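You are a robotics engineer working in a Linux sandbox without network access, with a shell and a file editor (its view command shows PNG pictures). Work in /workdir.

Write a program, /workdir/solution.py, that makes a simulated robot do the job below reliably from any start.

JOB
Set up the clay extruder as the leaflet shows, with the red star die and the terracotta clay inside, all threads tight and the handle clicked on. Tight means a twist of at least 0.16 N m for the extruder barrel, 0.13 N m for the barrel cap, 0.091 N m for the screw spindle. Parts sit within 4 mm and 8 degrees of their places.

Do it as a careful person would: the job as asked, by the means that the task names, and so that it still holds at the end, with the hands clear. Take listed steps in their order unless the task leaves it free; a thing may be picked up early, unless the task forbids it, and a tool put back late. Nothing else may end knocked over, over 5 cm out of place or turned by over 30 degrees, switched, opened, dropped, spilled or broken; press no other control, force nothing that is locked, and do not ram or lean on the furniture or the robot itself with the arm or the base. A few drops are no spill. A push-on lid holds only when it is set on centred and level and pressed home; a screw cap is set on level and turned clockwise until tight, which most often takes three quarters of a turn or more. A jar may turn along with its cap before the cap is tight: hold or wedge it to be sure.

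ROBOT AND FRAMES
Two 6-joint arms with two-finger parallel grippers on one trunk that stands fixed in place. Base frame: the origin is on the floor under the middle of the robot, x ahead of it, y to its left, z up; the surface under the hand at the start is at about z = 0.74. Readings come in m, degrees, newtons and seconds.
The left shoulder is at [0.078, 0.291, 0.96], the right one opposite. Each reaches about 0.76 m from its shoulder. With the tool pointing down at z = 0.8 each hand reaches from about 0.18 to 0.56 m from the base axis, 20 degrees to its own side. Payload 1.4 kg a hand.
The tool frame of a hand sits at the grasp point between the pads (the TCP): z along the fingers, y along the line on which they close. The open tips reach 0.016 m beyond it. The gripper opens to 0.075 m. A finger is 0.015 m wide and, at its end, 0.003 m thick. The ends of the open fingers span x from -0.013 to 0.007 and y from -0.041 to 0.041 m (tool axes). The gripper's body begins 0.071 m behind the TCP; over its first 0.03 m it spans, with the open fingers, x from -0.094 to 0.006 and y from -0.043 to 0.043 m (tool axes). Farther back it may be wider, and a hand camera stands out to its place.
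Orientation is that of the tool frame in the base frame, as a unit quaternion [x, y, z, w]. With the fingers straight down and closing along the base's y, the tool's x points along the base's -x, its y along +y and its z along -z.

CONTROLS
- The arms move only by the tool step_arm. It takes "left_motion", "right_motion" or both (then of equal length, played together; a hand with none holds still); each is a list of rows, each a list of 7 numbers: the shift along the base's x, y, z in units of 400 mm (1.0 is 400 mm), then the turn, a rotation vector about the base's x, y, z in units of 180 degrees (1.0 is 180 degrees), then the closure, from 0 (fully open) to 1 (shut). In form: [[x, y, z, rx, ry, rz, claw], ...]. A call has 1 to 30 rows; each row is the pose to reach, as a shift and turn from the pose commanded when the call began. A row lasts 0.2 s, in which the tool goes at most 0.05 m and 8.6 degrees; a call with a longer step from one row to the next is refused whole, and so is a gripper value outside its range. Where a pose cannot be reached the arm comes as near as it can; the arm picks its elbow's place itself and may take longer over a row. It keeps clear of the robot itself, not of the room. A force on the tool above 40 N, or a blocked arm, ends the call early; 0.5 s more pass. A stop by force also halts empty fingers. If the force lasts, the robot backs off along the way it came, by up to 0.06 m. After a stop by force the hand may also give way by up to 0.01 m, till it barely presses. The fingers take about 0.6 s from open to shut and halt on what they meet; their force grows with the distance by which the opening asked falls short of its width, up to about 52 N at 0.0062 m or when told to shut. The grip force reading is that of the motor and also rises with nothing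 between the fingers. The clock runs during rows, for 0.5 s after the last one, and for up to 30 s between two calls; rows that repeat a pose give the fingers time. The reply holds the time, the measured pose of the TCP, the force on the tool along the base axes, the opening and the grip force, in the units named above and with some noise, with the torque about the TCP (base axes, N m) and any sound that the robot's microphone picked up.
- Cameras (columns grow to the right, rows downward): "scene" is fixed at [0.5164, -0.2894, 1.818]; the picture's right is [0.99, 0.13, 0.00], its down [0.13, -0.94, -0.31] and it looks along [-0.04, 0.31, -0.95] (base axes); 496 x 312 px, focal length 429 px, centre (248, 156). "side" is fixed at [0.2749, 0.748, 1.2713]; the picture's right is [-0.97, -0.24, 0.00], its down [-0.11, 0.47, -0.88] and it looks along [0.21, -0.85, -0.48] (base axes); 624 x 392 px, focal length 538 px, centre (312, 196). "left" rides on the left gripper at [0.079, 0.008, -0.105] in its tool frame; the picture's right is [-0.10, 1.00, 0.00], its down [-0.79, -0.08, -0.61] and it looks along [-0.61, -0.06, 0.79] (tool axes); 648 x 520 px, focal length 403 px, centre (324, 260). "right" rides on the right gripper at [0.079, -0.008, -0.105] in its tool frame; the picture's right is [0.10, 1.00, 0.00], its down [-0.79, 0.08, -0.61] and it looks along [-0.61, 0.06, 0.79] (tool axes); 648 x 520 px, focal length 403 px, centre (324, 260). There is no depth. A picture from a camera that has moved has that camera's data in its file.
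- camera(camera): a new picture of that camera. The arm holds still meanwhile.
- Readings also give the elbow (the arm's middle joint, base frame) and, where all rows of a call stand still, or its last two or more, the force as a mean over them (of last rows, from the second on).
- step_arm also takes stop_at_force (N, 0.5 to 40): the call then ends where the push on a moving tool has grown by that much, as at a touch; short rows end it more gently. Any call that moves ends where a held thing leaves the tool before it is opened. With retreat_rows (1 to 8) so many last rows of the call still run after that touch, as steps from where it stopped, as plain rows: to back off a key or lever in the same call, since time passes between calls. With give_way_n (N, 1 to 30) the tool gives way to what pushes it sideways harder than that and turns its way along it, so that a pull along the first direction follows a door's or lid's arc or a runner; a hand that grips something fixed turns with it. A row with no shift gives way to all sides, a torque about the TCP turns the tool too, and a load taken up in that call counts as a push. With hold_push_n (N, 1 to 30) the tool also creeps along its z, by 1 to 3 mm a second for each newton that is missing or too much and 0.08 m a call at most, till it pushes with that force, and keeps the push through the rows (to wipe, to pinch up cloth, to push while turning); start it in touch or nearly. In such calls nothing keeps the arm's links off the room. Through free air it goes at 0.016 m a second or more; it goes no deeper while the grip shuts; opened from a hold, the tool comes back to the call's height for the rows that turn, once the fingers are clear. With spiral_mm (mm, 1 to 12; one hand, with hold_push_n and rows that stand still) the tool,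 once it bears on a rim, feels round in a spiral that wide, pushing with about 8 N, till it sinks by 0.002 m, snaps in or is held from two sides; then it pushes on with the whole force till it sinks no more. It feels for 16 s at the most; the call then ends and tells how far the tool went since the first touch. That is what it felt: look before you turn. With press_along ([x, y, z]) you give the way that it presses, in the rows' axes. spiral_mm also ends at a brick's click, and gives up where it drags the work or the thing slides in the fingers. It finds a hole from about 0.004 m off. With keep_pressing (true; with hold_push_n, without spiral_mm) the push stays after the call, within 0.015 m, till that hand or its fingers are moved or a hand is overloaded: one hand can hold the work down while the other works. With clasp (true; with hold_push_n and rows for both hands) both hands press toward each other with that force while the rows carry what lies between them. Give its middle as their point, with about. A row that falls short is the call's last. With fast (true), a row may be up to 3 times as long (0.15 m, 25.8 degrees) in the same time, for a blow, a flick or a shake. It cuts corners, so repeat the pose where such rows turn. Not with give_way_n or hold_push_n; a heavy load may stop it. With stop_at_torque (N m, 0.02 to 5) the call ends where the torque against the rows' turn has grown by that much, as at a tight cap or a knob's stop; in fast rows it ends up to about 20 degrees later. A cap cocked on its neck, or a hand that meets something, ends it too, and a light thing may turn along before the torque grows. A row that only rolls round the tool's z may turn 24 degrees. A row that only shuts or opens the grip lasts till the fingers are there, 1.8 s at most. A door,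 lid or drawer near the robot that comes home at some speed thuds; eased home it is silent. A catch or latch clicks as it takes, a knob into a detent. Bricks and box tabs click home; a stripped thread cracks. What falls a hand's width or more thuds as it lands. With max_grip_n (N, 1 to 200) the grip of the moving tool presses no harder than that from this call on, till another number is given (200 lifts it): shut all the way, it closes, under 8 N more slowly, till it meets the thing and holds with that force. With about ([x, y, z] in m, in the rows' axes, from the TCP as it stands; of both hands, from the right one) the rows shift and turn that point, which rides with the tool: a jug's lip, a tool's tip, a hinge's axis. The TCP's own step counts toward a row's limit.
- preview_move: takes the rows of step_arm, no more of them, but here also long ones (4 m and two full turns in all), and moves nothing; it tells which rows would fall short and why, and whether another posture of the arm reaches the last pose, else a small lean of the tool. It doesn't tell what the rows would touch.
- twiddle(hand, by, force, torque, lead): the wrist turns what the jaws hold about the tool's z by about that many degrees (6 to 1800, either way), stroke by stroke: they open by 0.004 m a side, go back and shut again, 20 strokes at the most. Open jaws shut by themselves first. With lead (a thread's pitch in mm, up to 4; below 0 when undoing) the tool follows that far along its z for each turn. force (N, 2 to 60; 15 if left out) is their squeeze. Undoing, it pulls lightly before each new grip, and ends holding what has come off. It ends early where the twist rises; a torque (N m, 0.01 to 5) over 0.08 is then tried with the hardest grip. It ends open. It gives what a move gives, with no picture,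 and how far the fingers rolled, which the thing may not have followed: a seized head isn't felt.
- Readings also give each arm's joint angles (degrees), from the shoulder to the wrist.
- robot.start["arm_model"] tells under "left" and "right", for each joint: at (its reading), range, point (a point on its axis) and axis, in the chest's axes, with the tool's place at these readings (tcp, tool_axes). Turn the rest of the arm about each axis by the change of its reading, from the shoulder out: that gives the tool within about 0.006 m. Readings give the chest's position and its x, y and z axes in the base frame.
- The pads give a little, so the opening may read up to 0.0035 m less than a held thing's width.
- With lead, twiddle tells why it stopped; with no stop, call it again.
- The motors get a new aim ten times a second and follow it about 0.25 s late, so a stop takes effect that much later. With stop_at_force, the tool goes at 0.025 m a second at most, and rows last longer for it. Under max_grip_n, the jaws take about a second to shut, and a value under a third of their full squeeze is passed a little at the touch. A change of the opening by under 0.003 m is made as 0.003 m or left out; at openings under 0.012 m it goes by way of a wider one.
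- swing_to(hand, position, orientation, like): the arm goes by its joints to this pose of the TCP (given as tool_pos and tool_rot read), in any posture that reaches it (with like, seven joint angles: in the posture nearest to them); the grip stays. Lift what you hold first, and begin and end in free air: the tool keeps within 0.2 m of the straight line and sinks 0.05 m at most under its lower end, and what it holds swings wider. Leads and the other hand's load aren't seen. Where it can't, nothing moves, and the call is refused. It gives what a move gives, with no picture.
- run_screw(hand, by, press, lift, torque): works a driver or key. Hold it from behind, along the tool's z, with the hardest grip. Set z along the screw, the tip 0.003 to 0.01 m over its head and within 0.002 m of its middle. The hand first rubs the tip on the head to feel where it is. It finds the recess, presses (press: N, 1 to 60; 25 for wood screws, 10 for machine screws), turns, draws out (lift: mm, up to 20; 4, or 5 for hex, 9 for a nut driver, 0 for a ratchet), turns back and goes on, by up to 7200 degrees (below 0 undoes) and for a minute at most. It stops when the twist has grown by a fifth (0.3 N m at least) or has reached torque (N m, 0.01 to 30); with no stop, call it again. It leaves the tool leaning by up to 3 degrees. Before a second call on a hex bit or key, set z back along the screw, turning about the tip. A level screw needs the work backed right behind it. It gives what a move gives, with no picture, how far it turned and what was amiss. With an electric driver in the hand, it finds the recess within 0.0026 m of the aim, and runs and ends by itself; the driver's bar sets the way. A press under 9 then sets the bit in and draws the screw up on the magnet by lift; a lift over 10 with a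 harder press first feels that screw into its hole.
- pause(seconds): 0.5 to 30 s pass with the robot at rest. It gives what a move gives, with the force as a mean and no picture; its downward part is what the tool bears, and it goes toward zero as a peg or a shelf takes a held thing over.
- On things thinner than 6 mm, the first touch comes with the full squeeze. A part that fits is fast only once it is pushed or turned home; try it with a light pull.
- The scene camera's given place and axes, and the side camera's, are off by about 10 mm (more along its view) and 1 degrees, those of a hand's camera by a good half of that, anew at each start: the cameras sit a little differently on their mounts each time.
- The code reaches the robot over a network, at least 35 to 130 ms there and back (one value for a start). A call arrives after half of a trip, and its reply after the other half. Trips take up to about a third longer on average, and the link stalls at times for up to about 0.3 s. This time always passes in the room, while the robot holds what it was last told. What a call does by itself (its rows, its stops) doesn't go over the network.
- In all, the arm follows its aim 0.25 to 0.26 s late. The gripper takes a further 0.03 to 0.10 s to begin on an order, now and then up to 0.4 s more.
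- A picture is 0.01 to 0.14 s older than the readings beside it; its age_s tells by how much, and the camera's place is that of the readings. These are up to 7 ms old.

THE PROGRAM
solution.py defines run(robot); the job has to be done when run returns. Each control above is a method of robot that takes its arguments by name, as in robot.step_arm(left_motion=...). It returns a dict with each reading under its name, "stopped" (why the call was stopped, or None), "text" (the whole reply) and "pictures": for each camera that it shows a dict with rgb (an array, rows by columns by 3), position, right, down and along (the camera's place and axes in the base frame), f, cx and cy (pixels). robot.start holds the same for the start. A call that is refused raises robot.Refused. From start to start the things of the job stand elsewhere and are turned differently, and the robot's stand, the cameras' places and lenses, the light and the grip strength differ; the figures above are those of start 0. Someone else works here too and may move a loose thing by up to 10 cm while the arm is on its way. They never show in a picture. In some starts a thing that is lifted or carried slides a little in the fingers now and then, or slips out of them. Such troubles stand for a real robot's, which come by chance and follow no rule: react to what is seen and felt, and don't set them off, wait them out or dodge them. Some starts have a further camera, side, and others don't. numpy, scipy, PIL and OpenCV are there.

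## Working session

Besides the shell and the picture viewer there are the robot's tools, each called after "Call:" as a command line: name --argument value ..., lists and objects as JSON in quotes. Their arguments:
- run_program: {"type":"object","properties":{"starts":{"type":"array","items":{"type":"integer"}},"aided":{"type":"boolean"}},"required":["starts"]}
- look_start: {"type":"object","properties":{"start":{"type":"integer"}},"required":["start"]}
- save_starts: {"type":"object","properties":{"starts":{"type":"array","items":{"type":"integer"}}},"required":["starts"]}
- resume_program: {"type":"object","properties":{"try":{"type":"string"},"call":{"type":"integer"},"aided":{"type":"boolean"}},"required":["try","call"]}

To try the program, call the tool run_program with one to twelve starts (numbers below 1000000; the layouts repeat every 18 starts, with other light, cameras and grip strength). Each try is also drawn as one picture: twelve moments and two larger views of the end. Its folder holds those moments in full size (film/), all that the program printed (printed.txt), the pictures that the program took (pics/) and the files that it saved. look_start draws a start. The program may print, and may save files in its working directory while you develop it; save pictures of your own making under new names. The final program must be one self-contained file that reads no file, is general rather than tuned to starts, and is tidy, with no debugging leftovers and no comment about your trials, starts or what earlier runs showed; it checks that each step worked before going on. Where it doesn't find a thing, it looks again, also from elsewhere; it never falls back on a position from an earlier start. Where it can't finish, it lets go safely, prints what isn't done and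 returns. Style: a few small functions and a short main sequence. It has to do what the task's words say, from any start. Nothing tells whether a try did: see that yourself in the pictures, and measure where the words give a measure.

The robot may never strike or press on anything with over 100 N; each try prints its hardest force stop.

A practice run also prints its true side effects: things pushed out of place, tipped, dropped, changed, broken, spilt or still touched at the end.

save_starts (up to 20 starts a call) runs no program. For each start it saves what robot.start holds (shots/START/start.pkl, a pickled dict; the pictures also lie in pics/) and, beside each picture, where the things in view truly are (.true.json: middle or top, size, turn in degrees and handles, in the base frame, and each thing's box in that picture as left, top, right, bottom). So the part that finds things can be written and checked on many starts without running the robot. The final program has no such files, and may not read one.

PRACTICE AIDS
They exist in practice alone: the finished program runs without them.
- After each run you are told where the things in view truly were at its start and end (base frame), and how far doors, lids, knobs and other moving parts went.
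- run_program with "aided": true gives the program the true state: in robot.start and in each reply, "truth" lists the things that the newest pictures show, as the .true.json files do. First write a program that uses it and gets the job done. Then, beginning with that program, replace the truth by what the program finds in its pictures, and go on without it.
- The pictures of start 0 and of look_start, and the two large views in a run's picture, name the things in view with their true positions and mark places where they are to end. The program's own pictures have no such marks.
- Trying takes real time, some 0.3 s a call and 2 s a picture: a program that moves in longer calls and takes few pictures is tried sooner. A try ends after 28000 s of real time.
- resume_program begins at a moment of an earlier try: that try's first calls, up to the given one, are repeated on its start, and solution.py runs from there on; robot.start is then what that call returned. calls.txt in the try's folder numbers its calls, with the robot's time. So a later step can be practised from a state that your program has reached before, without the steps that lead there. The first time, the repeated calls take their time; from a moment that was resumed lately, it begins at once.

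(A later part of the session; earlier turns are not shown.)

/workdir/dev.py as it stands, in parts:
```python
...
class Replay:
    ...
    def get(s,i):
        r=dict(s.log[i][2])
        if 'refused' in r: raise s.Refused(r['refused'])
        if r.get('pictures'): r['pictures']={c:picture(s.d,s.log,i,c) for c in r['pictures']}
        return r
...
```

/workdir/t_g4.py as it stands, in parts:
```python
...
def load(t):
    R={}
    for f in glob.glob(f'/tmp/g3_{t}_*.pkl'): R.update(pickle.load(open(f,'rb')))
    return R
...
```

View /workdir/o.png

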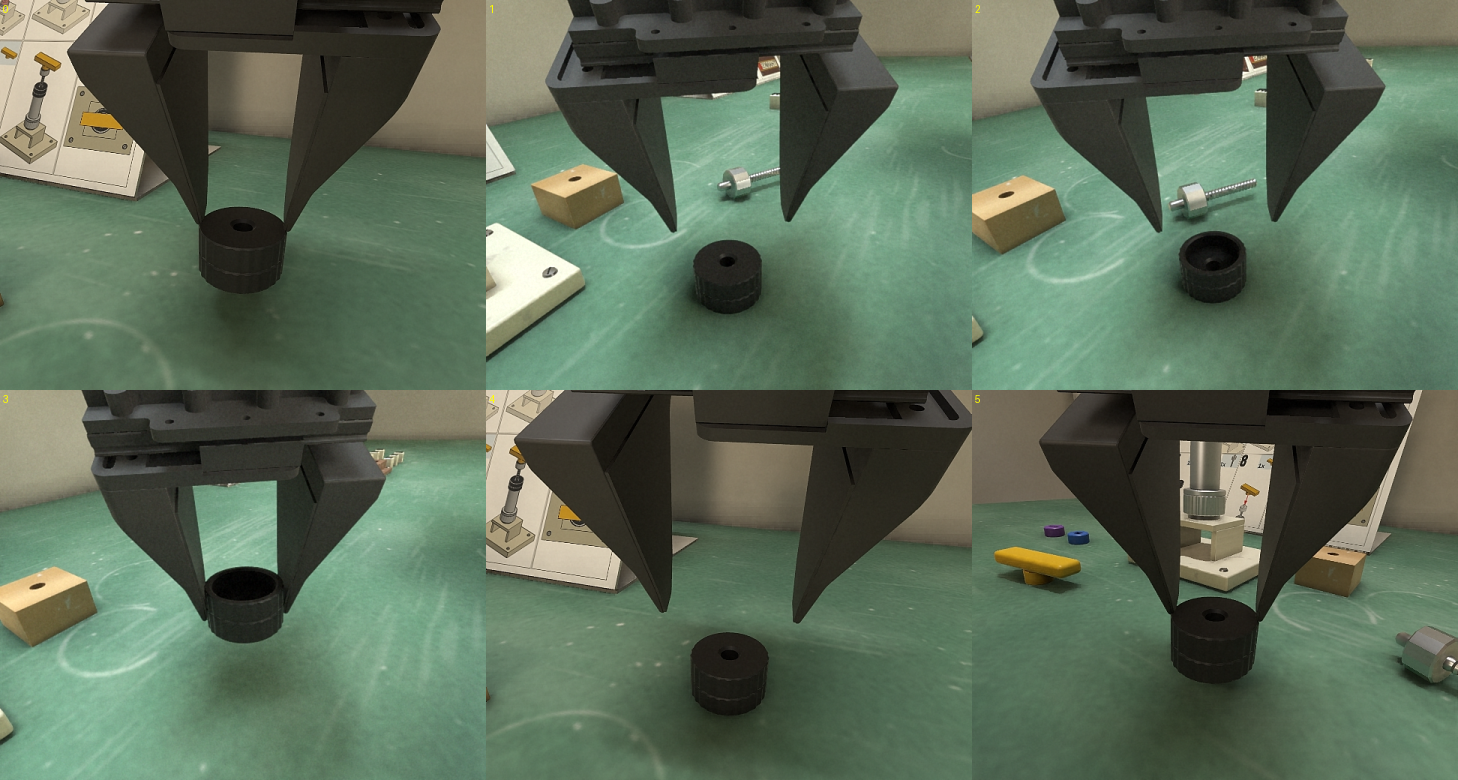

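```bash
cd /workdir; (OMP_NUM_THREADS=1 nohup python3 collect.py 030_start126 030_start130 030_start129 030_start127 030_start133 030_start134 030_start132 > /tmp/collect.out 2>&1 &); python3 - <<'E'
import pickle,numpy as np
log=pickle.load(open('runs/030_start130/log.pkl','rb')); last=None
for i,(n,k,r) in enumerate(log):
    for t in r.get('truth') or []:
        if t['name']=='spindle block':
            c=(tuple(t['centre']),t['yaw'])
            if c!=last: print(i,n,c); last=c
E
n=$(grep -n "PICK spindle" runs/030_start130/lines.txt | head -1 | cut -d: -f1); sed -n "$n,\$p" runs/030_start130/lines.txt | grep -v "missed\|post" | head -36 | cut -c1-170; echo; grep "find piston" runs/030_start129/lines.txt | cut -c1-100; grep calibrated runs/030_start129/lines.txt
```

```text
0 start ((0.55, -0.075, 0.755), -90.0)
414 step_arm ((0.548, -0.081, 0.755), -97.0)
415 step_arm ((0.543, -0.082, 0.755), -93.0)
417 step_arm ((0.497, -0.099, 0.755), -76.0)
550 step_arm ((0.497, -0.098, 0.755), -76.0)
554 step_arm ((0.496, -0.097, 0.755), -77.0)
555 step_arm ((0.496, -0.096, 0.755), -77.0)
[405] PICK spindle right 0.08 -45 Hold(x=0, z=15, width=7.6, twist=50) 32 t 645.9
[408] confirm spindle 0.49 0.75 [612. -54. 751.]
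[408] confirm spindle 0.49 0.74 [612. -54. 751.]
[408]    TRUTH spindle [609. -45. 753.] -29.0 90 model [611.6 -53.9 751. ]
[408]   pregrasp [-6.5 -0.8 -2.2 -0.  -0.   2.2]
[409] settle [ 0.25  2.8  -2.1  -0.01 -0.05 -0.  ] 3.51
[410] settle [-1.31  0.27 -1.66 -0.38  0.12 -0.25] 2.18
[411] settle [-3.41 -0.2  -2.78 -0.21  0.28 -0.02] 4.42
[412] settle [ 1.53  1.19  1.12 -0.21 -0.21 -0.09] 2.26
[413] settle [-0.21  0.7   0.5  -0.32 -0.02 -0.08] 0.95
[413]   miss [ 0.2 -0.8 -0.8  0.6  0.   0.3]
[414]   gap 6.5
[416]   fit spindle [0.57, 0.74, 0.46, 0.39, 0.2, 0.72, 0.42, 0.27] [  3.7  -0.3 -11.7   1.6   9.9  -0.1]
[416]    TRUTH spindle [603. -56. 775.] -95.0 78 model [608.6 -64.8 772.4]
[418]   fit spindle [0.75, 0.69, 0.67, 0.36, 0.27, 0.7, 0.5, 0.18] [ 0.7  2.1 -4.1 -3.   1.9  0.3]
[421]   laid [ 1.4  0.9 -4.2 -0.3 -0.   0.3] [-2.4, 0.0, 3.4]
[424] confirm spindle 0.7 0.65 [365. -11. 753.]
[424] confirm spindle 0.75 0.72 [367.  -7. 751.]
[424]    TRUTH spindle [361.   1. 753.] -29.0 90 model [366.7  -7.  751.5]
[424] PICK spindle left 0.87 75 Hold(x=0, z=59, width=26, twist=20) 43 t 834.3
[427] confirm spindle 0.63 0.53 [365.  -6. 751.]
[427] confirm spindle 0.64 0.72 [365.  -6. 753.]
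[427]    TRUTH spindle [361.   1. 753.] -29.0 90 model [365.1  -5.8 753.4]
[427]   pregrasp [-2.3  1.6  1.9  0.  -0.   1.2]
[428] settle [ 1.62 -2.55 -0.12 -0.18 -0.12 -0.11] 3.04
[429] settle [-0.26 -0.03  0.24  0.12  0.06 -0.12] 0.4
[430] settle [ 0.42 -1.85  0.94 -0.31 -0.07  0.04] 2.14
[431] settle [-0.85  0.46 -0.09 -0.    0.2  -0.24] 1.02
[431]   miss [ 0.8 -0.5  0.1  0.  -0.4  0.8]
[432]   gap 25.4
[434]   fit spindle [0.69, 0.3, 0.49, 0.7, 0.66, 0.37, 0.51, 0.39] [ 0.2 -0.4  2.2 -0.1  0.  -0.4]
[434]    TRUTH spindle [361.   0. 795.] -28.0 90 model [365.1  -7.8 798.5]
[434] CHECKPOINT spindle_held 434 t 892.0
[438]   fit tower [3.66] [ 1.   0.5 -0.3]
[438] both [0.8  1.   1.   0.87] part [ -4.5   2.1 175.8   1.   -1.8] tower [521.3  44.8 740.5]
[438]    TRUTH spindle [ -4.5   0.  175.5] 79.0 2 stand [513.  50.] -90.0

[58] find piston [(0.81, 669, -62)]
[278] find piston [(0.75, 716, -11)]
[298] find piston [(0.72, 714, -9)]
[318] find piston [(0.74, 716, -10)]
[338] find piston [(0.75, 717, -12)]
[358] find piston [(0.73, 714, -10)]
[378] find piston [(0.74, 716, -11)]
[398] find piston [(0.74, 717, -12)]
[32] left calibrated 11 0.52 [ 0.03  0.08 -0.02  2.55  3.14 -2.23] [506.45 155.   740.  ] 0.6
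[57] right calibrated 10 0.87 [ 0.63  0.68 -0.14 -1.09  2.73  2.3 ] [506.45 155.   740.  ] 0.6
```

```bash
cd /workdir; grep "^\[\(39[5-9]\|40[0-8]\)\]" runs/030_start127/lines.txt | cut -c1-190; grep "^\[41[3-7]\]" runs/030_start130/lines.txt | grep missed | cut -c1-190; python3 - <<'E'
import pickle,numpy as np
for run,rg in (('127',range(403,409)),('130',range(412,418))):
  log=pickle.load(open(f'runs/030_start{run}/log.pkl','rb'))
  for i in rg:
    n,k,r=log[i]; print(run,i,n,len(k.get('right_motion',[])),r.get('right_tool_pos'),r.get('right_finger_gap'),[(t['centre'],t['yaw'],t['tilt']) for t in r.get('truth') or [] if t['name']=='screw spindle'])
E
```

```text
[395]   fit tower [3.72] [ 0.  -2.3 -2.3]
[395] both [0.95 0.92 1.   0.91] part [  0.2  -0.1 141.5   0.1  -0.1] tower [554.4  38.7 739.4]
[395]    TRUTH cap [ -0.5   0.  142. ] -145.0 0 stand [563.  50.] -90.0
[395] CHECKPOINT cap 395 t 798.4
[395] PICK spindle right 0.69 135 Hold(x=0, z=33, width=7.6, twist=50) 25 t 616.9
[396] left missed [-0.03  0.84 -0.86 -0.2  -0.07 -0.13] run [-9. -9.  9.  9. -9. -9.]
[397] right missed [ 0.2  -0.48  0.2  -0.74  0.17  0.21] run [-7.4  9.  -9.  -9.   1.5  9. ]
[398] confirm spindle 0.52 0.81 [ 669. -136.  752.]
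[398] confirm spindle 0.52 0.82 [ 670. -136.  752.]
[398]    TRUTH spindle [ 680. -121.  753.] -149.0 90 model [ 669.5 -136.2  751.9]
[398]   pregrasp [-4.3 -4.2 -0.3  0.  -0.  -0.2]
[399] right missed [-0.05  0.13  1.13 -1.13 -0.05 -0.09] run [-0.1  0.5  5.5 -7.   0.1  0.1]
[399] settle [-1.7  -0.88 -4.95 -0.03  0.06  0.01] 5.31
[400] right missed [-0.04  0.23  0.03  0.15 -0.12  0.1 ] run [ 0.   0.   2.  -2.1  0.  -0.5]
[400] settle [-1.3  -0.48 -1.86  0.15  0.44 -0.11] 2.37
[401] right missed [-0.07  0.92 -0.4   0.32 -0.01  0.24] run [-0.1  1.9 -0.7 -0.5 -0.2  0.5]
[401] settle [-2.23 -1.06 -4.96 -0.01  0.46 -0.07] 5.56
[402] right missed [-0.07  0.42 -0.19  0.21 -0.01  0.18] run [ 0.   0.7  0.   0.   0.  -0.5]
[402] settle [-1.   -1.08 -2.34  0.25  0.43 -0.24] 2.82
[403] right missed [ 0.01  0.39 -0.13  0.08 -0.08 -0.21] run [0.  0.3 0.  0.  0.5 1.1]
[403] settle [-0.95 -0.04 -2.15  0.07  0.25  0.17] 2.37
[404] right missed [ 0.04  0.19 -0.07 -0.16 -0.02 -0.06] run [0.  0.3 0.  0.  0.  0. ]
[404] settle [ 0.27  0.65 -0.85  0.09  0.07  0.2 ] 1.13
[404]   miss [-0.3 -0.6  1.4 -0.2 -0.1 -0.7]
[405] right missed [-0.06  0.03 -0.   -0.04 -0.    0.06] run [0. 0. 0. 0. 0. 0.]
[405]   gap 6.5
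[406] right missed [-0.   -1.64 -1.14  0.41  0.03  0.11] run [-0.2 -4.  -2.2  6.4 -0.7 -0.4]
[407]   fit spindle [0.74, 0.75, 0.71, 0.6, 0.35, 0.67, 0.38, 0.43] [ 0.3 -0.5 -0.4 -0.3  0.5  0.4]
[407]    TRUTH spindle [ 671. -123.  771.] -38.0 92 model [ 661.3 -138.1  769.8]
[408] right missed [ 17.89 -21.13  40.06 -21.26  -1.78  -1.58] run [ 9.  -9.   9.  -9.  -2.9 -2.7]
[408] right STOPPED stopped in row 6 (right hand): the held thing left the tool; the commanded pose is now the measured one []
[408] SETBACK stopped in row 6 (right hand): the held thing left the tool; the commanded pose is now the measured one
[413] right missed [ 0.04 -0.02  0.08 -0.16  0.03  0.  ] run [ 0.   0.   0.  -0.5  0.   0. ]
[414] right missed [-0.06 -0.01  0.    0.18 -0.01 -0.03] run [0. 0. 0. 0. 0. 0.]
[415] right missed [ 0.03 -2.03  0.17  0.15  0.01  0.14] run [ 0.2 -4.3 -2.2  7.   0.8  0. ]
[417] right missed [ 0.09 -1.08 -0.01 -1.03 -0.13 -0.04] run [ 9. -9.  9. -9. -9. -9.]
127 403 step_arm 5 [0.6741, -0.129, 0.7616] 0.0242 [([0.68, -0.121, 0.753], -149.0, 90)]
127 404 step_arm 5 [0.6729, -0.1297, 0.7595] 0.0242 [([0.68, -0.121, 0.753], -149.0, 90)]
127 405 step_arm 2 [0.6727, -0.1291, 0.7597] 0.0065 [([0.681, -0.122, 0.753], -62.0, 90)]
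127 406 step_arm 6 [0.6644, -0.1311, 0.7788] 0.0065 [([0.671, -0.123, 0.771], -38.0, 92)]
127 407 camera 0 None None [([0.671, -0.123, 0.771], -38.0, 92)]
127 408 step_arm 13 [0.5204, -0.0965, 0.8129] 0.0 [([0.582, -0.149, 0.754], -62.0, 90)]
130 412 step_arm 5 [0.6212, -0.0553, 0.7582] 0.0328 [([0.609, -0.045, 0.753], -29.0, 90)]
130 413 step_arm 5 [0.6229, -0.0548, 0.7592] 0.0328 [([0.609, -0.045, 0.753], -29.0, 90)]
130 414 step_arm 2 [0.6232, -0.0539, 0.7595] 0.0065 [([0.608, -0.053, 0.751], -95.0, 79)]
130 415 step_arm 6 [0.6184, -0.0567, 0.7851] 0.0065 [([0.603, -0.056, 0.775], -95.0, 78)]
130 416 camera 0 None None [([0.603, -0.056, 0.775], -95.0, 78)]
130 417 step_arm 16 [0.3588, 0.0126, 0.7984] 0.0065 [([0.35, 0.0, 0.789], -29.0, 86)]
```

```bash
cd /workdir; ls; wc -l src/*.py; cat /tmp/collect.out | tail -20; ps aux | grep python | head
```

```text
bak
build.py
cal_fits.pkl
ck_hover.pkl
closeups.pkl
collect.py
dev.py
e1.py
e2.py
e3.py
e4.py
e5.py
ed.py
kin0.py
kin1.py
lg.sh
lib0.py
m1.py
m2.py
m3.py
m4.py
m5.py
m6.py
m7.py
m8.py
m9.py
mont.py
o.png
p1.py
p2.py
p3.py
p4.py
pics
plot.py
pv.py
rp.py
runs
shots
show.py
sights.pkl
sim.py
solution.py
src
stand_fits.pkl
start0
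t_K.py
t_b.py
t_b2.py
t_b3.py
t_b4.py
t_body.py
t_body2.py
t_c1.py
t_c2.py
t_c3.py
t_c4.py
t_c5.py
t_cal.py
t_cl.py
t_col.py
t_crop.py
t_f1.py
t_f2.py
t_f3.py
t_fing.py
t_fing2.py
t_fr.py
t_g.py
t_g2.py
t_g3.py
t_g4.py
t_g5.py
t_geo.py
t_j.py
t_k2.py
t_kin.py
t_kp.py
t_l.py
t_lag.py
t_lay.py
t_m1.py
t_m2.py
t_p1.py
t_pic.py
t_plan.py
t_pnp.py
t_pr.py
t_prof.py
t_s1.py
t_s10.py
t_s2.py
t_s3.py
t_s4.py
t_s5.py
t_s6.py
t_s7.py
t_s8.py
t_s9.py
t_slip.py
t_sp.py
t_sp2.py
t_sp3.py
t_sp4.py
t_st.py
t_stand.py
t_txt.py
t_w.py
t_w2.py
t_why.py
tm.py
tr.py
two.sh
tx.py
v
vis0.py
zoom.py
  153 src/a_geom.py
  238 src/b_arm.py
  217 src/c_view.py
   81 src/d_cal.py
   83 src/e_parts.py
   86 src/f_room.py
  110 src/g_plan.py
   40 src/h_cell.py
  126 src/i_finding.py
   99 src/j_handling.py
  259 src/k_building.py
   53 src/l_main.py
   60 src/x_dev.py
 1605 total
agent    10195  0.0  0.0   4320  2652 ?        S    19:53   0:00 grep python
```

```bash
cd /workdir; cat src/a_geom.py src/b_arm.py src/c_view.py
```

```text
"""Sets up the clay extruder: die, barrel, clay, piston, cap, spindle and handle.

Lengths are in mm and angles in degrees; a pose is a 4 x 4 matrix in the base frame.
The left arm assembles. The right arm fetches far parts and watches from the side.
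"""
import collections
import contextlib
import itertools
import math

import cv2
import numpy as np
from numpy.linalg import inv, norm
from scipy.spatial import ConvexHull, cKDTree
from scipy.spatial.transform import Rotation

TABLE = 740.0


class Setback(Exception):
    """A step did not work."""


# ---------------------------------------------------------------- poses and shapes

def frame(x=0.0, y=0.0, z=0.0, rx=0.0, ry=0.0, rz=0.0):
    """The pose with this shift and this rotation vector."""
    pose = np.eye(4)
    pose[:3, :3] = cv2.Rodrigues(np.radians([rx, ry, rz]))[0]
    pose[:3, 3] = x, y, z
    return pose


def apply(pose, points):
    return np.asarray(points) @ pose[:3, :3].T + pose[:3, 3]


def change(start, end):
    """The shift and the rotation vector, in base axes, from one pose to another."""
    turn = Rotation.from_matrix(end[:3, :3] @ start[:3, :3].T).as_rotvec(degrees=True)
    return np.r_[end[:3, 3] - start[:3, 3], turn]


def changed(pose, step):
    moved = frame(0, 0, 0, *step[3:]) @ pose
    moved[:3, 3] = pose[:3, 3] + step[:3]
    return moved


def raised(pose, height):
    return frame(z=height) @ pose


def line(start, end, pace=30.0):
    """Poses along the straight way to end, at most pace mm or pace / 5 degrees apart."""
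    step = change(start, end)
    count = math.ceil(max(norm(step[:3]), 5 * norm(step[3:]), 1e-6) / pace)
    return [changed(start, step * (i + 1) / count) for i in range(count)]


def pointing(yaw, pitch):
    """A tool that points down, pitched forward and then turned about the vertical."""
    return frame(rz=yaw) @ frame(ry=180 - pitch)


def heading(pose):
    """The yaw of a tool pose."""
    return math.degrees(math.atan2(-pose[0, 1], pose[1, 1]))


class Solid:
    """A convex body."""

    def __init__(self, points):
        hull = ConvexHull(np.array(points, float))
        self.corners = hull.points[hull.vertices]
        self.planes = np.unique(hull.equations.round(4), axis=0)

    def hides(self, eye, points, grow):
        """Whether the solid, grown a little, stands between the eye and each point."""
        along = (points - eye) @ self.planes[:, :3].T
        reach = grow - self.planes[:, :3] @ eye - self.planes[:, 3]
        cuts = reach / np.where(abs(along) < 1e-9, 1e-9, along)
        enter = np.where(along < 0, cuts, 0).max(1)
        leave = np.where(along >= 0, cuts, 9).min(1)
        return (enter < leave) & (enter < 1 - 2 / norm(points - eye, axis=1))


def disc(radius, low, high, bevel=0.5, sides=48):
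    rings = [(radius - bevel, low), (radius, low + bevel), (radius, high - bevel), (radius - bevel, high)]
    angles = np.arange(sides) * 2 * np.pi / sides
    return Solid([(r * math.cos(a), r * math.sin(a), z) for r, z in rings for a in angles])


def box(low, high, bevel=0.5):
    middle, half = np.add(high, low) / 2, np.subtract(high, low) / 2
    return Solid([middle + (half - bevel * (1 - axis)) * side
                  for side in itertools.product((-1, 1), repeat=3) for axis in np.eye(3)])


class Body:
    """Solids at a pose; tint is the range of their colour, if they have but one."""

    def __init__(self, solids, pose=None, tint=None):
        self.solids, self.pose, self.tint = list(solids), pose, tint

    @property
    def middle(self):
        corners = np.vstack([solid.corners for solid in self.solids])
        return apply(self.pose, (corners.min(0) + corners.max(0)) / 2)

    def contour(self, view, spacing):
        """Points that the view sees on the solids' borders, each with the border's direction."""
        eye, found = apply(inv(self.pose), view.pose[:3, 3]), []
        for solid in self.solids:
            pixels = view.pixels(solid.corners, self.pose)
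            ring = cv2.convexHull(pixels.astype(np.float32), returnPoints=False)[:, 0]
            marks = along_line(solid.corners[[*ring, ring[0]]], view, self.pose, spacing)
            for other in self.solids:
                if other is not solid:
                    marks = marks[~other.hides(eye, marks[:, :3], 0.4)]
            found.append(marks)
        return np.vstack(found)


class Fingers(Body):
    """The two fingers of a gripper, with the border that its own camera sees."""

    BORDER = [(-36.2, 1.25, -20), (-5.8, 0, 14.8), (6.8, 0, 14.8), (6.8, 2.8, 14.8), (6.8, 5.1, 2), (6.8, 6.1, -4),
              (6.8, 7.6, -12), (6.8, 13, -25)]

    def __init__(self, pose, gap):
        tip = [(x, y, z) for z, back, thick in ((15, -6, 3), (-4, -24, 7)) for x in (6, back) for y in (0, thick)]
        shank = tip[4:] + [(x, y, z) for z in (-55, -75) for x in (6, -75) for y in (0, 32)]
        self.sides = [np.array([1, side, 1]) for side in (1, -1)]
        self.aside = np.array([0, gap / 2, 0])
        super().__init__([Solid((piece + self.aside) * side) for piece in (tip, shank) for side in self.sides], pose)

    def contour(self, view, spacing):
        return np.vstack([along_line(((self.BORDER + self.aside) * side)[::side[1]], view, self.pose, spacing)
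                          for side in self.sides])


def along_line(corners, view, pose, spacing):
    """Rows of (point, normal in the picture), spacing pixels apart along a polyline."""
    sides = np.diff(view.pixels(corners, pose), axis=0)
    lengths = norm(sides, axis=1)
    marks = np.arange(spacing / 2, min(lengths.sum(), 4000), spacing)
    k = np.searchsorted(lengths.cumsum(), marks)
    left = ((lengths.cumsum()[k] - marks) / lengths[k])[:, None]
    return np.c_[corners[k] * left + corners[k + 1] * (1 - left), sides[k, ::-1] * [1, -1] / lengths[k, None]]


# ---------------------------------------------------------------- arms

JOINT_LOW = np.array([-148, -88, 2, -88, 2, -118.0])
JOINT_HIGH = np.array([173, 118, 175, 88, 178, 118.0])
FRICTION = np.array([0.55, 1.3, 0.95, 0.9, 0.9, 0.9])      # by which a moving link trails its aim
SAG = np.array([0, -0.1, -0.25, 0, 0, 0])
STIFFNESS = np.array([1.4, 1.4, 1.4, 0.7, 0.175, 0.175])    # N m for each degree
UPPER_ARM, FOREARM, WRIST, HAND = 264.0, (245.0, 60.0), 74.0, (44.0, 0.0, 166.3)
OPEN = 75.0


def links(sign, q, errors=np.zeros((6, 3))):
    """The poses of an arm's six links and of its tool; sign is 1 for the left arm, -1 for the right."""
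    places = errors + [(60, 300 * sign, 960), (20, 0, 0), (0, 0, UPPER_ARM), (FOREARM[0], 0, FOREARM[1]),
                       (WRIST, 0, 0), (0, 0, 0)]
    turns = [(0, 0, -sign * q[0]), (0, q[1], 0), (0, q[2] - 90, 0), (0, q[3], 0),
             (0, 0, sign * (q[4] - 90)), (-sign * q[5], 0, 0)]
    steps = [frame(*place, *turn) for place, turn in zip(places, turns)] + [frame(HAND[2], 0, -HAND[0], ry=90)]
    return list(itertools.accumulate(steps, np.matmul))


def angles(sign, pose):
    """The joint angles for a tool pose. Out of reach, the elbow comes out stretched."""
    x, y, z = apply(pose, np.negative(HAND)) - (60, 300 * sign, 960)
    azimuth = math.degrees(math.atan2(y, x))
    tool = frame(rz=-azimuth)[:3, :3] @ pose[:3, :3]
    pitch = (math.degrees(math.atan2(-tool[2, 2], tool[0, 2])) + 90) % 360 - 90
    side = math.degrees(math.asin(max(-1, min(1, tool[1, 2]))))
    out = math.hypot(x, y) - 20 - WRIST * math.cos(math.radians(pitch))
    up = z + WRIST * math.sin(math.radians(pitch))
    lower = math.hypot(*FOREARM)
    span = min(max(math.hypot(out, up), 50), UPPER_ARM + lower - 0.01)
    lean = math.acos((UPPER_ARM**2 + span**2 - lower**2) / (2 * UPPER_ARM * span))
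    bend = math.acos((UPPER_ARM**2 + lower**2 - span**2) / (2 * UPPER_ARM * lower))
    shoulder = math.degrees(math.atan2(out, up) - lean)
    elbow = 180 - math.degrees(bend - math.atan2(FOREARM[1], FOREARM[0]))
    rest = (frame(ry=pitch) @ frame(rz=side) @ frame(ry=90))[:3, :3].T @ tool
    roll = math.degrees(math.atan2(rest[1, 0], rest[0, 0]))
    return np.array([-sign * azimuth, shoulder, elbow, pitch + 90 - shoulder - elbow, 90 + sign * side, -sign * roll])


def camera_pose(picture):
    u, _, vt = np.linalg.svd(np.transpose([picture["right"], picture["down"], picture["along"]]))
    pose = frame(*np.multiply(picture["position"], 1000))
    pose[:3, :3] = u @ vt
    return pose


class Arm:
    """An arm that moves in true coordinates: its calibration and its friction are allowed for."""

    def __init__(self, robot, side):
        self.robot, self.side, self.sign = robot, side, 1 if side == "left" else -1
        self.zero, self.errors, self.calibrated, self.stopped = np.zeros(6), np.zeros((6, 3)), False, False
        self.snaps, self.green = 0, np.float32([0.3, 0.2, 4.4])
        self.take(robot.start)
        self.aim, self.load, self.claw = self.joints.copy(), np.zeros(6), 0.0
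        self.leads = np.array([SAG + FRICTION, SAG - FRICTION])
        self.drawn_mount = inv(links(self.sign, self.joints)[-1]) @ camera_pose(robot.start["pictures"][side])
        self.mount = self.drawn_mount
        self.home = self.joints_for(frame(270, 400 * self.sign, 980) @ pointing(10 * self.sign, 0))

    def take(self, reply):
        read = frame(*np.multiply(reply[self.side + "_tool_pos"], 1000))
        read[:3, :3] = Rotation.from_quat(reply[self.side + "_tool_rot"]).as_matrix()
        self.joints, self.gap, self.reply = angles(self.sign, read), 1000 * reply[self.side + "_finger_gap"], reply
        self.snaps += "snap" in reply["text"]

    def tool_at(self, joints):
        return links(self.sign, joints + self.zero, self.errors)[-1]

    @property
    def pose(self):
        return self.tool_at(self.joints)

    def joints_for(self, pose):
        q = angles(self.sign, pose)
        for _ in range(2):
            q = angles(self.sign, pose @ inv(links(self.sign, q, self.errors)[-1]) @ links(self.sign, q)[-1])
        return q - self.zero

    def off_trunk(self, pose):
        """How far the hand's camera and its back stay from the robot's own shoulders and plinth."""
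        camera, back = apply(pose, [self.mount[:3, 3], (-80, 0, -84)])
        plinth = [math.hypot(max(x - 187, 0), max(z - 865, 0)) - radius for (x, _, z), radius in ((camera, 12), (back, 47))]
        return min(*plinth, math.hypot(camera[0] - 60, max(abs(camera[1]) - 300, 0)) - 105)

    def slack(self, pose):
        """By about how many degrees a tool pose stays off the joints' ends, a stretched elbow and the trunk."""
        q = angles(self.sign, pose) - self.zero
        q = self.joints_for(pose) if 15 < q[2] + self.zero[2] < 60 else q
        return min(*q - JOINT_LOW, *JOINT_HIGH - q, 0.3 * (q[2] + min(self.zero[2], 0) - 19), self.off_trunk(pose) / 3)

    def send(self, aims, claws, **options):
        """Plays one row for each set of aimed joint angles."""
        start = links(self.sign, self.aim)[-1]
        rows = [[*(change(start, links(self.sign, q)[-1]) / [400, 400, 400, 180, 180, 180]).tolist(), claw]
                for q, claw in zip(aims, claws)]
        reply = self.robot.step_arm(**{self.side + "_motion": rows}, **options)
        self.aim = np.array(aims[-1])
        return reply

    def spaced(self, aims):
        """The aims, with as many between them as the longest step of a row calls for."""
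        rows = []
        for a, b in zip([self.aim, *aims], aims):
            count, excess = 1, 2
            while excess > 1:
                poses = [links(self.sign, q)[-1] for q in np.linspace(a, b, count + 1)]
                excess = max(max(norm(step[:3]) / 48, norm(step[3:]) / 8.4) for step in map(change, poses, poses[1:]))
                count = math.ceil(count * max(excess, 1))
            rows += list(np.linspace(a, b, count + 1)[1:])
        return rows

    def follow(self, way, rest=1, free=True, gap=None, push=0.0, **options):
        """Takes the links through these joint angles, aiming ahead by friction; False if stopped.

        With gap the fingers go there first. With push the tool bears straight down with that force.
        After a move in free air the aim is eased, and the friction is learned from what was missed.
        """
        if way and self.stopped:
            self.rest_here()
        aims, last, run, claw = [], self.joints, np.zeros(6), self.claw
        lead = self.aim - self.load - last
        if gap is not None:
            aims = [last + self.leads.mean(0)] * 2 if self.load.any() else []
            self.claw, self.load = float(1 - gap / OPEN), np.zeros(6)
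        waiting = len(self.spaced(aims))
        aims += [aims[-1] if aims else self.aim] * (gap is not None)
        if push and not self.load.any():
            aims += [last + lead + share * push * self.give(last) for share in (0.5, 1)]
        for q in way:
            step = q - last
            run = np.where((step * run >= 0) | (abs(step) < 0.1), run + step, step)
            wanted = np.select([run > 0.05, run < -0.05], self.leads, lead)
            self.load = push * self.give(q) if push else np.zeros(6)
            if abs(wanted - lead).max() > 0.5:
                aims.append(last + wanted + self.load)
            aims.append(q + wanted + self.load)
            last, lead = q, wanted
        aims += aims[-1:] * (rest + free) + [last + self.leads.mean(0)] * free
        aims = self.spaced(list(np.clip(aims, JOINT_LOW + 0.3, JOINT_HIGH - 0.3)))
        claws, short = [claw] * waiting + [self.claw] * (len(aims) - waiting), False
        for i in range(0, len(aims), 30):
            self.take(self.send(aims[i:i + 30], claws[i:i + 30], **options))
            short |= "out of reach" in self.reply["text"]
            if self.hindrance():
                break
        missed = last - self.joints
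        LOG(self.side, 'missed', missed, 'run', np.clip(run, -9, 9).round(1))
        if short or self.hindrance():
            LOG(self.side, 'STOPPED', self.hindrance(), [l for l in self.reply['text'].split('\n') if 'out of reach' in l])
            self.aim, self.load, self.stopped = self.joints, np.zeros(6), True
            return not self.hindrance() and abs(missed).max() < 4
        if free and abs(missed).max() < 2.5:
            self.leads += np.clip(0.5 * missed, -0.4, 0.4) * [run > 0.05, run < -0.05]
        return True

    def hindrance(self):
        """What the last reply tells of a stop or of an arm that touched something."""
        return self.reply["stopped"] or "; ".join(note for note in self.reply["text"].split("\n") if "leant on" in note)

    def rest_here(self):
        """Makes the present pose the commanded one; after a stop the command is not known."""
        self.aim, self.stopped = self.joints, False
        with contextlib.suppress(self.robot.Refused):
            self.take(self.robot.swing_to(hand=self.side, position=self.reply[self.side + "_tool_pos"],
                                          orientation=self.reply[self.side + "_tool_rot"],
                                          like=self.reply[self.side + "_joint angles"]))
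< truncated lines 323-335 >
...each joint shifts and turns the tool's point; one column for each joint."""
        q = self.joints if q is None else q
        here = self.tool_at(q) @ frame(*point)
        return np.transpose([change(here, self.tool_at(q + step) @ frame(*point)) for step in np.eye(6)])

    def give(self, q):
        """By how far each joint is aimed past its place for each newton of downward push."""
        return -self.slopes((0, 0, 8), q)[2] * np.degrees(0.001) / STIFFNESS

    def settle(self, pose, point=(0, 0, 0), within=1.0, hover=0.0, tries=5):
        """Brings the tool's point to where the pose puts it, moving only joints that are worth their scatter.

        With hover it stays that much higher, where the shoulder alone can lower it to the place.
        """
        for _ in range(tries):
            slopes, weights = self.slopes(point), np.diag([1, 1, 0.3 if hover else 0.6, 0.5, 0.5, 0.3])
            sink = slopes[:, 1] / slopes[2, 1]
            weights[:2, 2] = -sink[:2] * bool(hover)
            miss = weights @ (change(self.pose @ frame(*point), pose @ frame(*point)) + hover * sink)
            LOG('settle', miss, round(norm(miss), 2))
            if norm(miss[:3]) < within and norm(miss[3:]) < 1:
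                break
            options = []
            for used in list(itertools.product((0, 1), repeat=6))[1:]:
                moving = weights @ slopes * used
                step = np.linalg.solve(moving.T @ moving + 0.01 * np.eye(6), moving.T @ miss)
                step /= max(1, abs(step).max() / 4)
                options.append((norm(miss - moving @ step) ** 2 + norm(0.2 * moving) ** 2, step))
            self.play([self.joints + min(options, key=lambda option: option[0])[1]])

    def sink(self, depth, point=(0, 0, 0), **options):
        """Lowers the tool's point by the shoulder alone, which keeps it from swaying."""
        step = np.eye(6)[1] * -depth / self.slopes(point)[2, 1]
        return self.follow(list(np.linspace(self.joints, self.joints + step, 2 + int(abs(depth) / 3))[1:]), **options)

    def back_off(self, distance, lift):
        """Draws the hand back along its fingers and lifts it, as far as the arm reaches."""
        poses = [self.pose @ frame(z=-0.6 * distance), raised(self.pose @ frame(z=-distance), lift)]
        self.follow(self.straight(*[pose for pose in poses if self.slack(pose) > -1]))

    def grip(self, gap, force=200):
        """Opens to gap; 0 shuts the fingers with that force."""
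        self.follow([], free=False, gap=gap, max_grip_n=force)

    def look(self):
        return View(self.robot.camera(camera=self.side)["pictures"][self.side], self)

    def eye_on(self, target, yaw, pitch, distance, aside=14.0):
        """The tool pose from which the camera sees target at that distance, clear of the fingertips."""
        pose = pointing(yaw, pitch)
        seen = apply(self.mount @ frame(rx=aside), (0, 0, distance))
        return frame(*(np.array(target) - apply(pose, seen))) @ pose

    def bearing(self, point):
        return math.degrees(math.atan2(point[1] - 300 * self.sign, point[0] - 60))


# ---------------------------------------------------------------- pictures and outline fitting

class View:
    """A picture, its camera's pose, and its colours as measured against the table's green."""

    def __init__(self, picture, arm):
        self.focus, self.centre = picture["f"], np.array([picture["cx"], picture["cy"]]) - 0.5
        self.arm, self.joints = arm, angles(arm.sign, camera_pose(picture) @ inv(arm.drawn_mount))
        self.own_fingers = Fingers(None, arm.gap)
        self.screens = [self.own_fingers]
        self.locate()
        rgb = cv2.GaussianBlur(picture["rgb"].astype(np.float32), (0, 0), 0.7)
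        self.rgb = picture["rgb"]
        self.size = np.array(rgb.shape[1::-1])
        red, green, blue = np.log(rgb + 12).transpose(2, 0, 1)
        cool, warm, light = green - red, green - blue, (red + green + blue) / 3
        table = (cool > 0.12) & (cool < 0.45) & (warm > 0.05) & (warm < 0.45)
        if table.mean() > 0.15:
            arm.green = np.float32([np.median(c[table]) for c in (cool, warm, light)])
        self.colours = [c - green for c, green in zip((cool, warm, light), arm.green)]
        self.off_green = np.clip(np.hypot(*self.colours[:2]) / 0.2, 0, 1)
        self.shades = rgb @ np.float32([[1 / 3, -2, 0], [1 / 3, 2, 2], [1 / 3, 0, -2]])

    def locate(self):
        """Places a hand camera by its arm's present calibration."""
        self.own_fingers.pose = self.arm.tool_at(self.joints)
        self.pose = self.own_fingers.pose @ self.arm.mount

    def pixels(self, points, pose=np.eye(4)):
        seen = apply(inv(self.pose) @ pose, points)
        return seen[..., :2] / np.maximum(seen[..., 2:], 1) * self.focus + self.centre

    def shows(self, pixels, border=4):
        return ((pixels > border) & (pixels < self.size - 1 - border)).all(-1)

    def likeness(self, tint):
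        """How well each pixel suits a tint: the ranges of coolness, warmth and lightness."""
        if tint is None:
            return self.off_green
        beyond = sum(np.maximum(np.maximum(low - c, c - high), 0) for c, (low, high) in zip(self.colours, tint))
        return self.off_green * np.clip(1 - beyond / 0.15, 0, 1)

    def clear_of(self, bodies, margin):
        """1 at the pixels that lie that many pixels or more from these bodies and from the gripper, else 0."""
        mask = np.ones(self.size[::-1], np.float32)
        mask[int(0.85 * self.size[1]):] = 0
        for body in [self.own_fingers, *bodies]:
            for solid in body.solids:
                hull = cv2.convexHull(self.pixels(solid.corners, body.pose).clip(-5000, 5000).astype(np.int32))
                cv2.polylines(cv2.fillConvexPoly(mask, hull, 0), [hull], True, 0, 2 * margin)
        return mask

    def outline(self, body, spacing=3.0):
        """The points of the body that lie on its visible outline, and their normals in the picture."""
        marks = body.contour(self, spacing)
        marks = marks[self.shows(self.pixels(marks[:, :3], body.pose))]
        for screen in self.screens:
            if screen is not body:
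                eye = apply(inv(screen.pose), self.pose[:3, 3])
                for solid in screen.solids:
                    marks = marks[~solid.hides(eye, apply(inv(screen.pose) @ body.pose, marks[:, :3]), 1.2)]
        return marks[:, :3], marks[:, 3:]

    def thinned_outline(self, body, spacing=3.0):
        """The outline with its long straight stretches thinned out, lest they outweigh the ends."""
        points, normals = self.outline(body, spacing)
        alike = (normals @ normals.T > 0.99).sum(1)
        kept = np.diff(np.floor(np.cumsum(np.minimum(8 / alike, 1))), prepend=0) > 0
        return points[kept], normals[kept]

    def edges(self, body, reach):
        """For points of the outline the nearest edge across it: (points, normals, pixels, weights)."""
        points, normals = self.thinned_outline(body)
        pixels = self.pixels(points, body.pose)
        if not len(points):
            return points, normals, pixels, np.zeros(0)
        steps = np.arange(-2 * reach - 1, 2 * reach + 1.01, 0.5)
        across = pixels[:, None] + steps[:, None] * normals[:, None]
        along = (normals[:, ::-1] * [1, -1])[:, None]
        profile = sum(sample(self.shades, across + k * along) for k in (-1, 0, 1)) / 3
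        slope = norm(profile[:, 2:] - profile[:, :-2], axis=2) / (profile[..., 0].mean(1, keepdims=True) + 50)
        peaks = (slope[:, 1:-1] >= slope[:, :-2]) & (slope[:, 1:-1] > slope[:, 2:])
        inside, outside = (sample(self.off_green, across[:, 2:-2] + k * normals[:, None]) for k in (-2, 3))
        merit = np.minimum(slope[:, 1:-1], 0.08) * peaks * np.exp(-0.5 * (steps[2:-2] / reach) ** 2)
        merit *= 0.15 + np.maximum(inside - outside, 0)
        best = merit.argmax(1)
        before, top, after = (slope[np.arange(len(best)), best + k] for k in range(3))
        offsets = steps[best + 2] + 0.25 * (before - after) / np.minimum(before - 2 * top + after, -1e-6) * merit.any(1)
        return points, normals, pixels + offsets[:, None] * normals, np.clip((top - 0.015) / 0.05, 0, 1) * merit.any(1)

    def misses(self, body, edges):
        points, normals, pixels, _ = edges
        return ((self.pixels(points, body.pose) - pixels) * normals).sum(1)

    def slide(self, body, poses, reach):
        """Of these poses and the picture shifts, takes what lays the body best on its colour: (merit, shift)."""
        band = max(3, 5 * self.focus / norm(poses[0][:3, 3] - self.pose[:3, 3])) if body.tint else 3
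        inner = cv2.GaussianBlur(self.likeness(body.tint), (0, 0), band / 2.2)
        outer = (inner + cv2.GaussianBlur(self.off_green, (0, 0), band / 2.2)) / 2
        shifts = np.mgrid[-reach:reach:band / 1.5, -reach:reach:band / 1.5].reshape(2, -1).T
        best = (0.0, np.zeros(2), poses[0])
        for body.pose in poses:
            points, normals = self.outline(body, 1.6 * band)
            eye = apply(inv(body.pose), self.pose[:3, 3])
            rim = ~np.any([solid.hides(eye, 2 * points - eye, -0.5) for solid in body.solids], 0) | (not body.tint)
            if rim.sum() > 5:
                pixels, normals = self.pixels(points[rim], body.pose) + shifts[:, None], normals[rim]
                merit = (sample(inner, pixels - band * normals) - sample(outer, pixels + band * normals)).mean(1)
                if merit.max() > best[0]:
                    best = (merit.max(), shifts[merit.argmax()], body.pose)
        body.pose = best[2]
        return best[:2]

    def turn_onto(self, body, reach):
        """Turns the camera so that the body's outline lies on the border of the green; gives the merit."""
        merit, shift = self.slide(body, [body.pose], reach)
        self.pose = self.pose @ frame(0, 0, 0, *np.degrees([shift[1], -shift[0], 0]) / self.focus)
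        return merit

    def shift_onto(self, body, poses, reach):
        """Puts the body at the best of these poses, shifted by up to reach mm to where it shows; gives the merit."""
        merit, shift = self.slide(body, poses, reach * self.focus / norm(poses[0][:3, 3] - self.pose[:3, 3]))
        ray = self.pose[:3, :3] @ np.r_[(self.pixels(body.middle) + shift - self.centre) / self.focus, 1]
        way = body.middle - self.pose[:3, 3]
        body.pose = frame(*ray * way[2] / ray[2] - way) @ body.pose
        return merit

    def grain(self, blur):
        """The direction of the edges round each pixel, as a vector of twice their angle."""
        dx, dy = (cv2.Sobel(self.shades, -1, *order) / (self.shades[..., :1] + 50) for order in ((1, 0), (0, 1)))
        doubled = np.dstack([(dx * dx - dy * dy).sum(2), (2 * dx * dy).sum(2)])
        return cv2.GaussianBlur(doubled / ((dx * dx + dy * dy).sum(2, keepdims=True) + 0.1), (0, 0), blur)

    def with_grain(self, grain, body, shifts):
        """How well the body's outline runs along the grain after each of these shifts."""
        points, normals = self.thinned_outline(body, 6)
        if not len(points):
            return np.zeros(len(shifts))
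        pixels = self.pixels(apply(body.pose, points) + shifts[:, None])
        doubled = np.c_[normals[:, 0] ** 2 - normals[:, 1] ** 2, 2 * normals.prod(1)]
        return ((sample(grain, pixels) * doubled).sum(2) * self.shows(pixels)).sum(1) / max(len(points), 15)

    def lay_onto(self, body, poses, reach):
        """Puts the body at the pose, shifted along the table by up to reach mm, whose outline runs best along edges."""
        grain, step = self.grain(4), 4.8 * norm(poses[0][:3, 3] - self.pose[:3, 3]) / self.focus
        shifts = np.mgrid[-reach:reach:step, -reach:reach:step, :1].reshape(3, -1).T
        fits = []
        for body.pose in poses:
            merit = self.with_grain(grain, body, shifts)
            fits.append((merit.max(), frame(*shifts[merit.argmax()]) @ body.pose))
        body.pose = max(fits, key=lambda fit: fit[0])[1]


def best_views(views, body, count):
    """The nearest and steepest of the views in which nothing hides the body."""
    def worth(view):
        way = body.middle - view.pose[:3, 3]
        return (len(view.outline(body)[0]) / max(len(body.contour(view, 3)), 1)) ** 4 * -way[2] / norm(way) ** 2
    return [view for view in sorted(views, key=worth, reverse=True)[:count] if worth(view) > 3e-4]


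def sample(image, pixels):
    return cv2.remap(image, pixels.astype(np.float32), None, cv2.INTER_LINEAR, borderMode=cv2.BORDER_REPLICATE)


def solve(misses, x, spread, scale, rounds=2):
    """Robust least squares for x, which is expected to be 0 give or take spread."""
    for _ in range(rounds):
        now = misses(x)
        slopes = np.array([(misses(x + step * 1e-3) - now) * 1e3 for step in np.diag(spread)])
        weighted = slopes / (1 + (now / scale) ** 2)
        x = x - spread * np.linalg.solve(weighted @ slopes.T + np.eye(len(x)), weighted @ now + x / spread)
    return x


def track(pairs, arrange, spread, start=None, reaches=(5, 3, 2, 1.5, 1)):
    """Finds the x for which arrange(x) lays each (view, body) on its edges; gives the shares that fit."""
    spread = np.maximum(spread, 1e-4)
    x = np.zeros(len(spread)) if start is None else np.array(start, float)
    for reach in reaches:
        arrange(x)
        edges = [view.edges(body, reach) for view, body in pairs]

        def misses(x):
            arrange(x)
            return np.concatenate([view.misses(body, e) * e[3] for (view, body), e in zip(pairs, edges)])
        x = solve(misses, x, spread, reach / 2)
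    arrange(x)
    return [((abs(view.misses(body, e)) < 1) & (e[3] > 0.2)).sum() / max(len(e[3]), 15)
            for (view, body), e in zip(pairs, edges)]


def nudging(*groups):
    """An arrange function that shifts and turns the things of each (pivot pose, things...) by six numbers of x."""
    before = {thing: thing.pose for _, *things in groups for thing in things}

    def arrange(x):
        for thing, thing.pose in before.items():
            for (pivot, *things), step in zip(groups, np.reshape(x, (-1, 6))):
                if thing in things:
                    thing.pose = pivot @ frame(*step) @ inv(pivot) @ thing.pose
    return arrange


def best_fit(view, body, guesses, pivot, spread):
    """Tracks the body from the first pose and, unless that fits well, from the others; gives the share that fits."""
    fits = []
    for body.pose in guesses:
        share = track([(view, body)], nudging((pivot, body)), spread, reaches=(8, 5, 3, 2, 1.5, 1))[0]
        fits.append((share - 0.15 * bool(fits), share, body.pose))
        if share > 0.8:
            break
    _, share, body.pose = max(fits, key=lambda fit: fit[0])
    LOG('  fit', getattr(body, 'name', 'tower'), [round(float(fit[1]), 2) for fit in fits], change(guesses[0], body.pose).round(1))
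    return share
```

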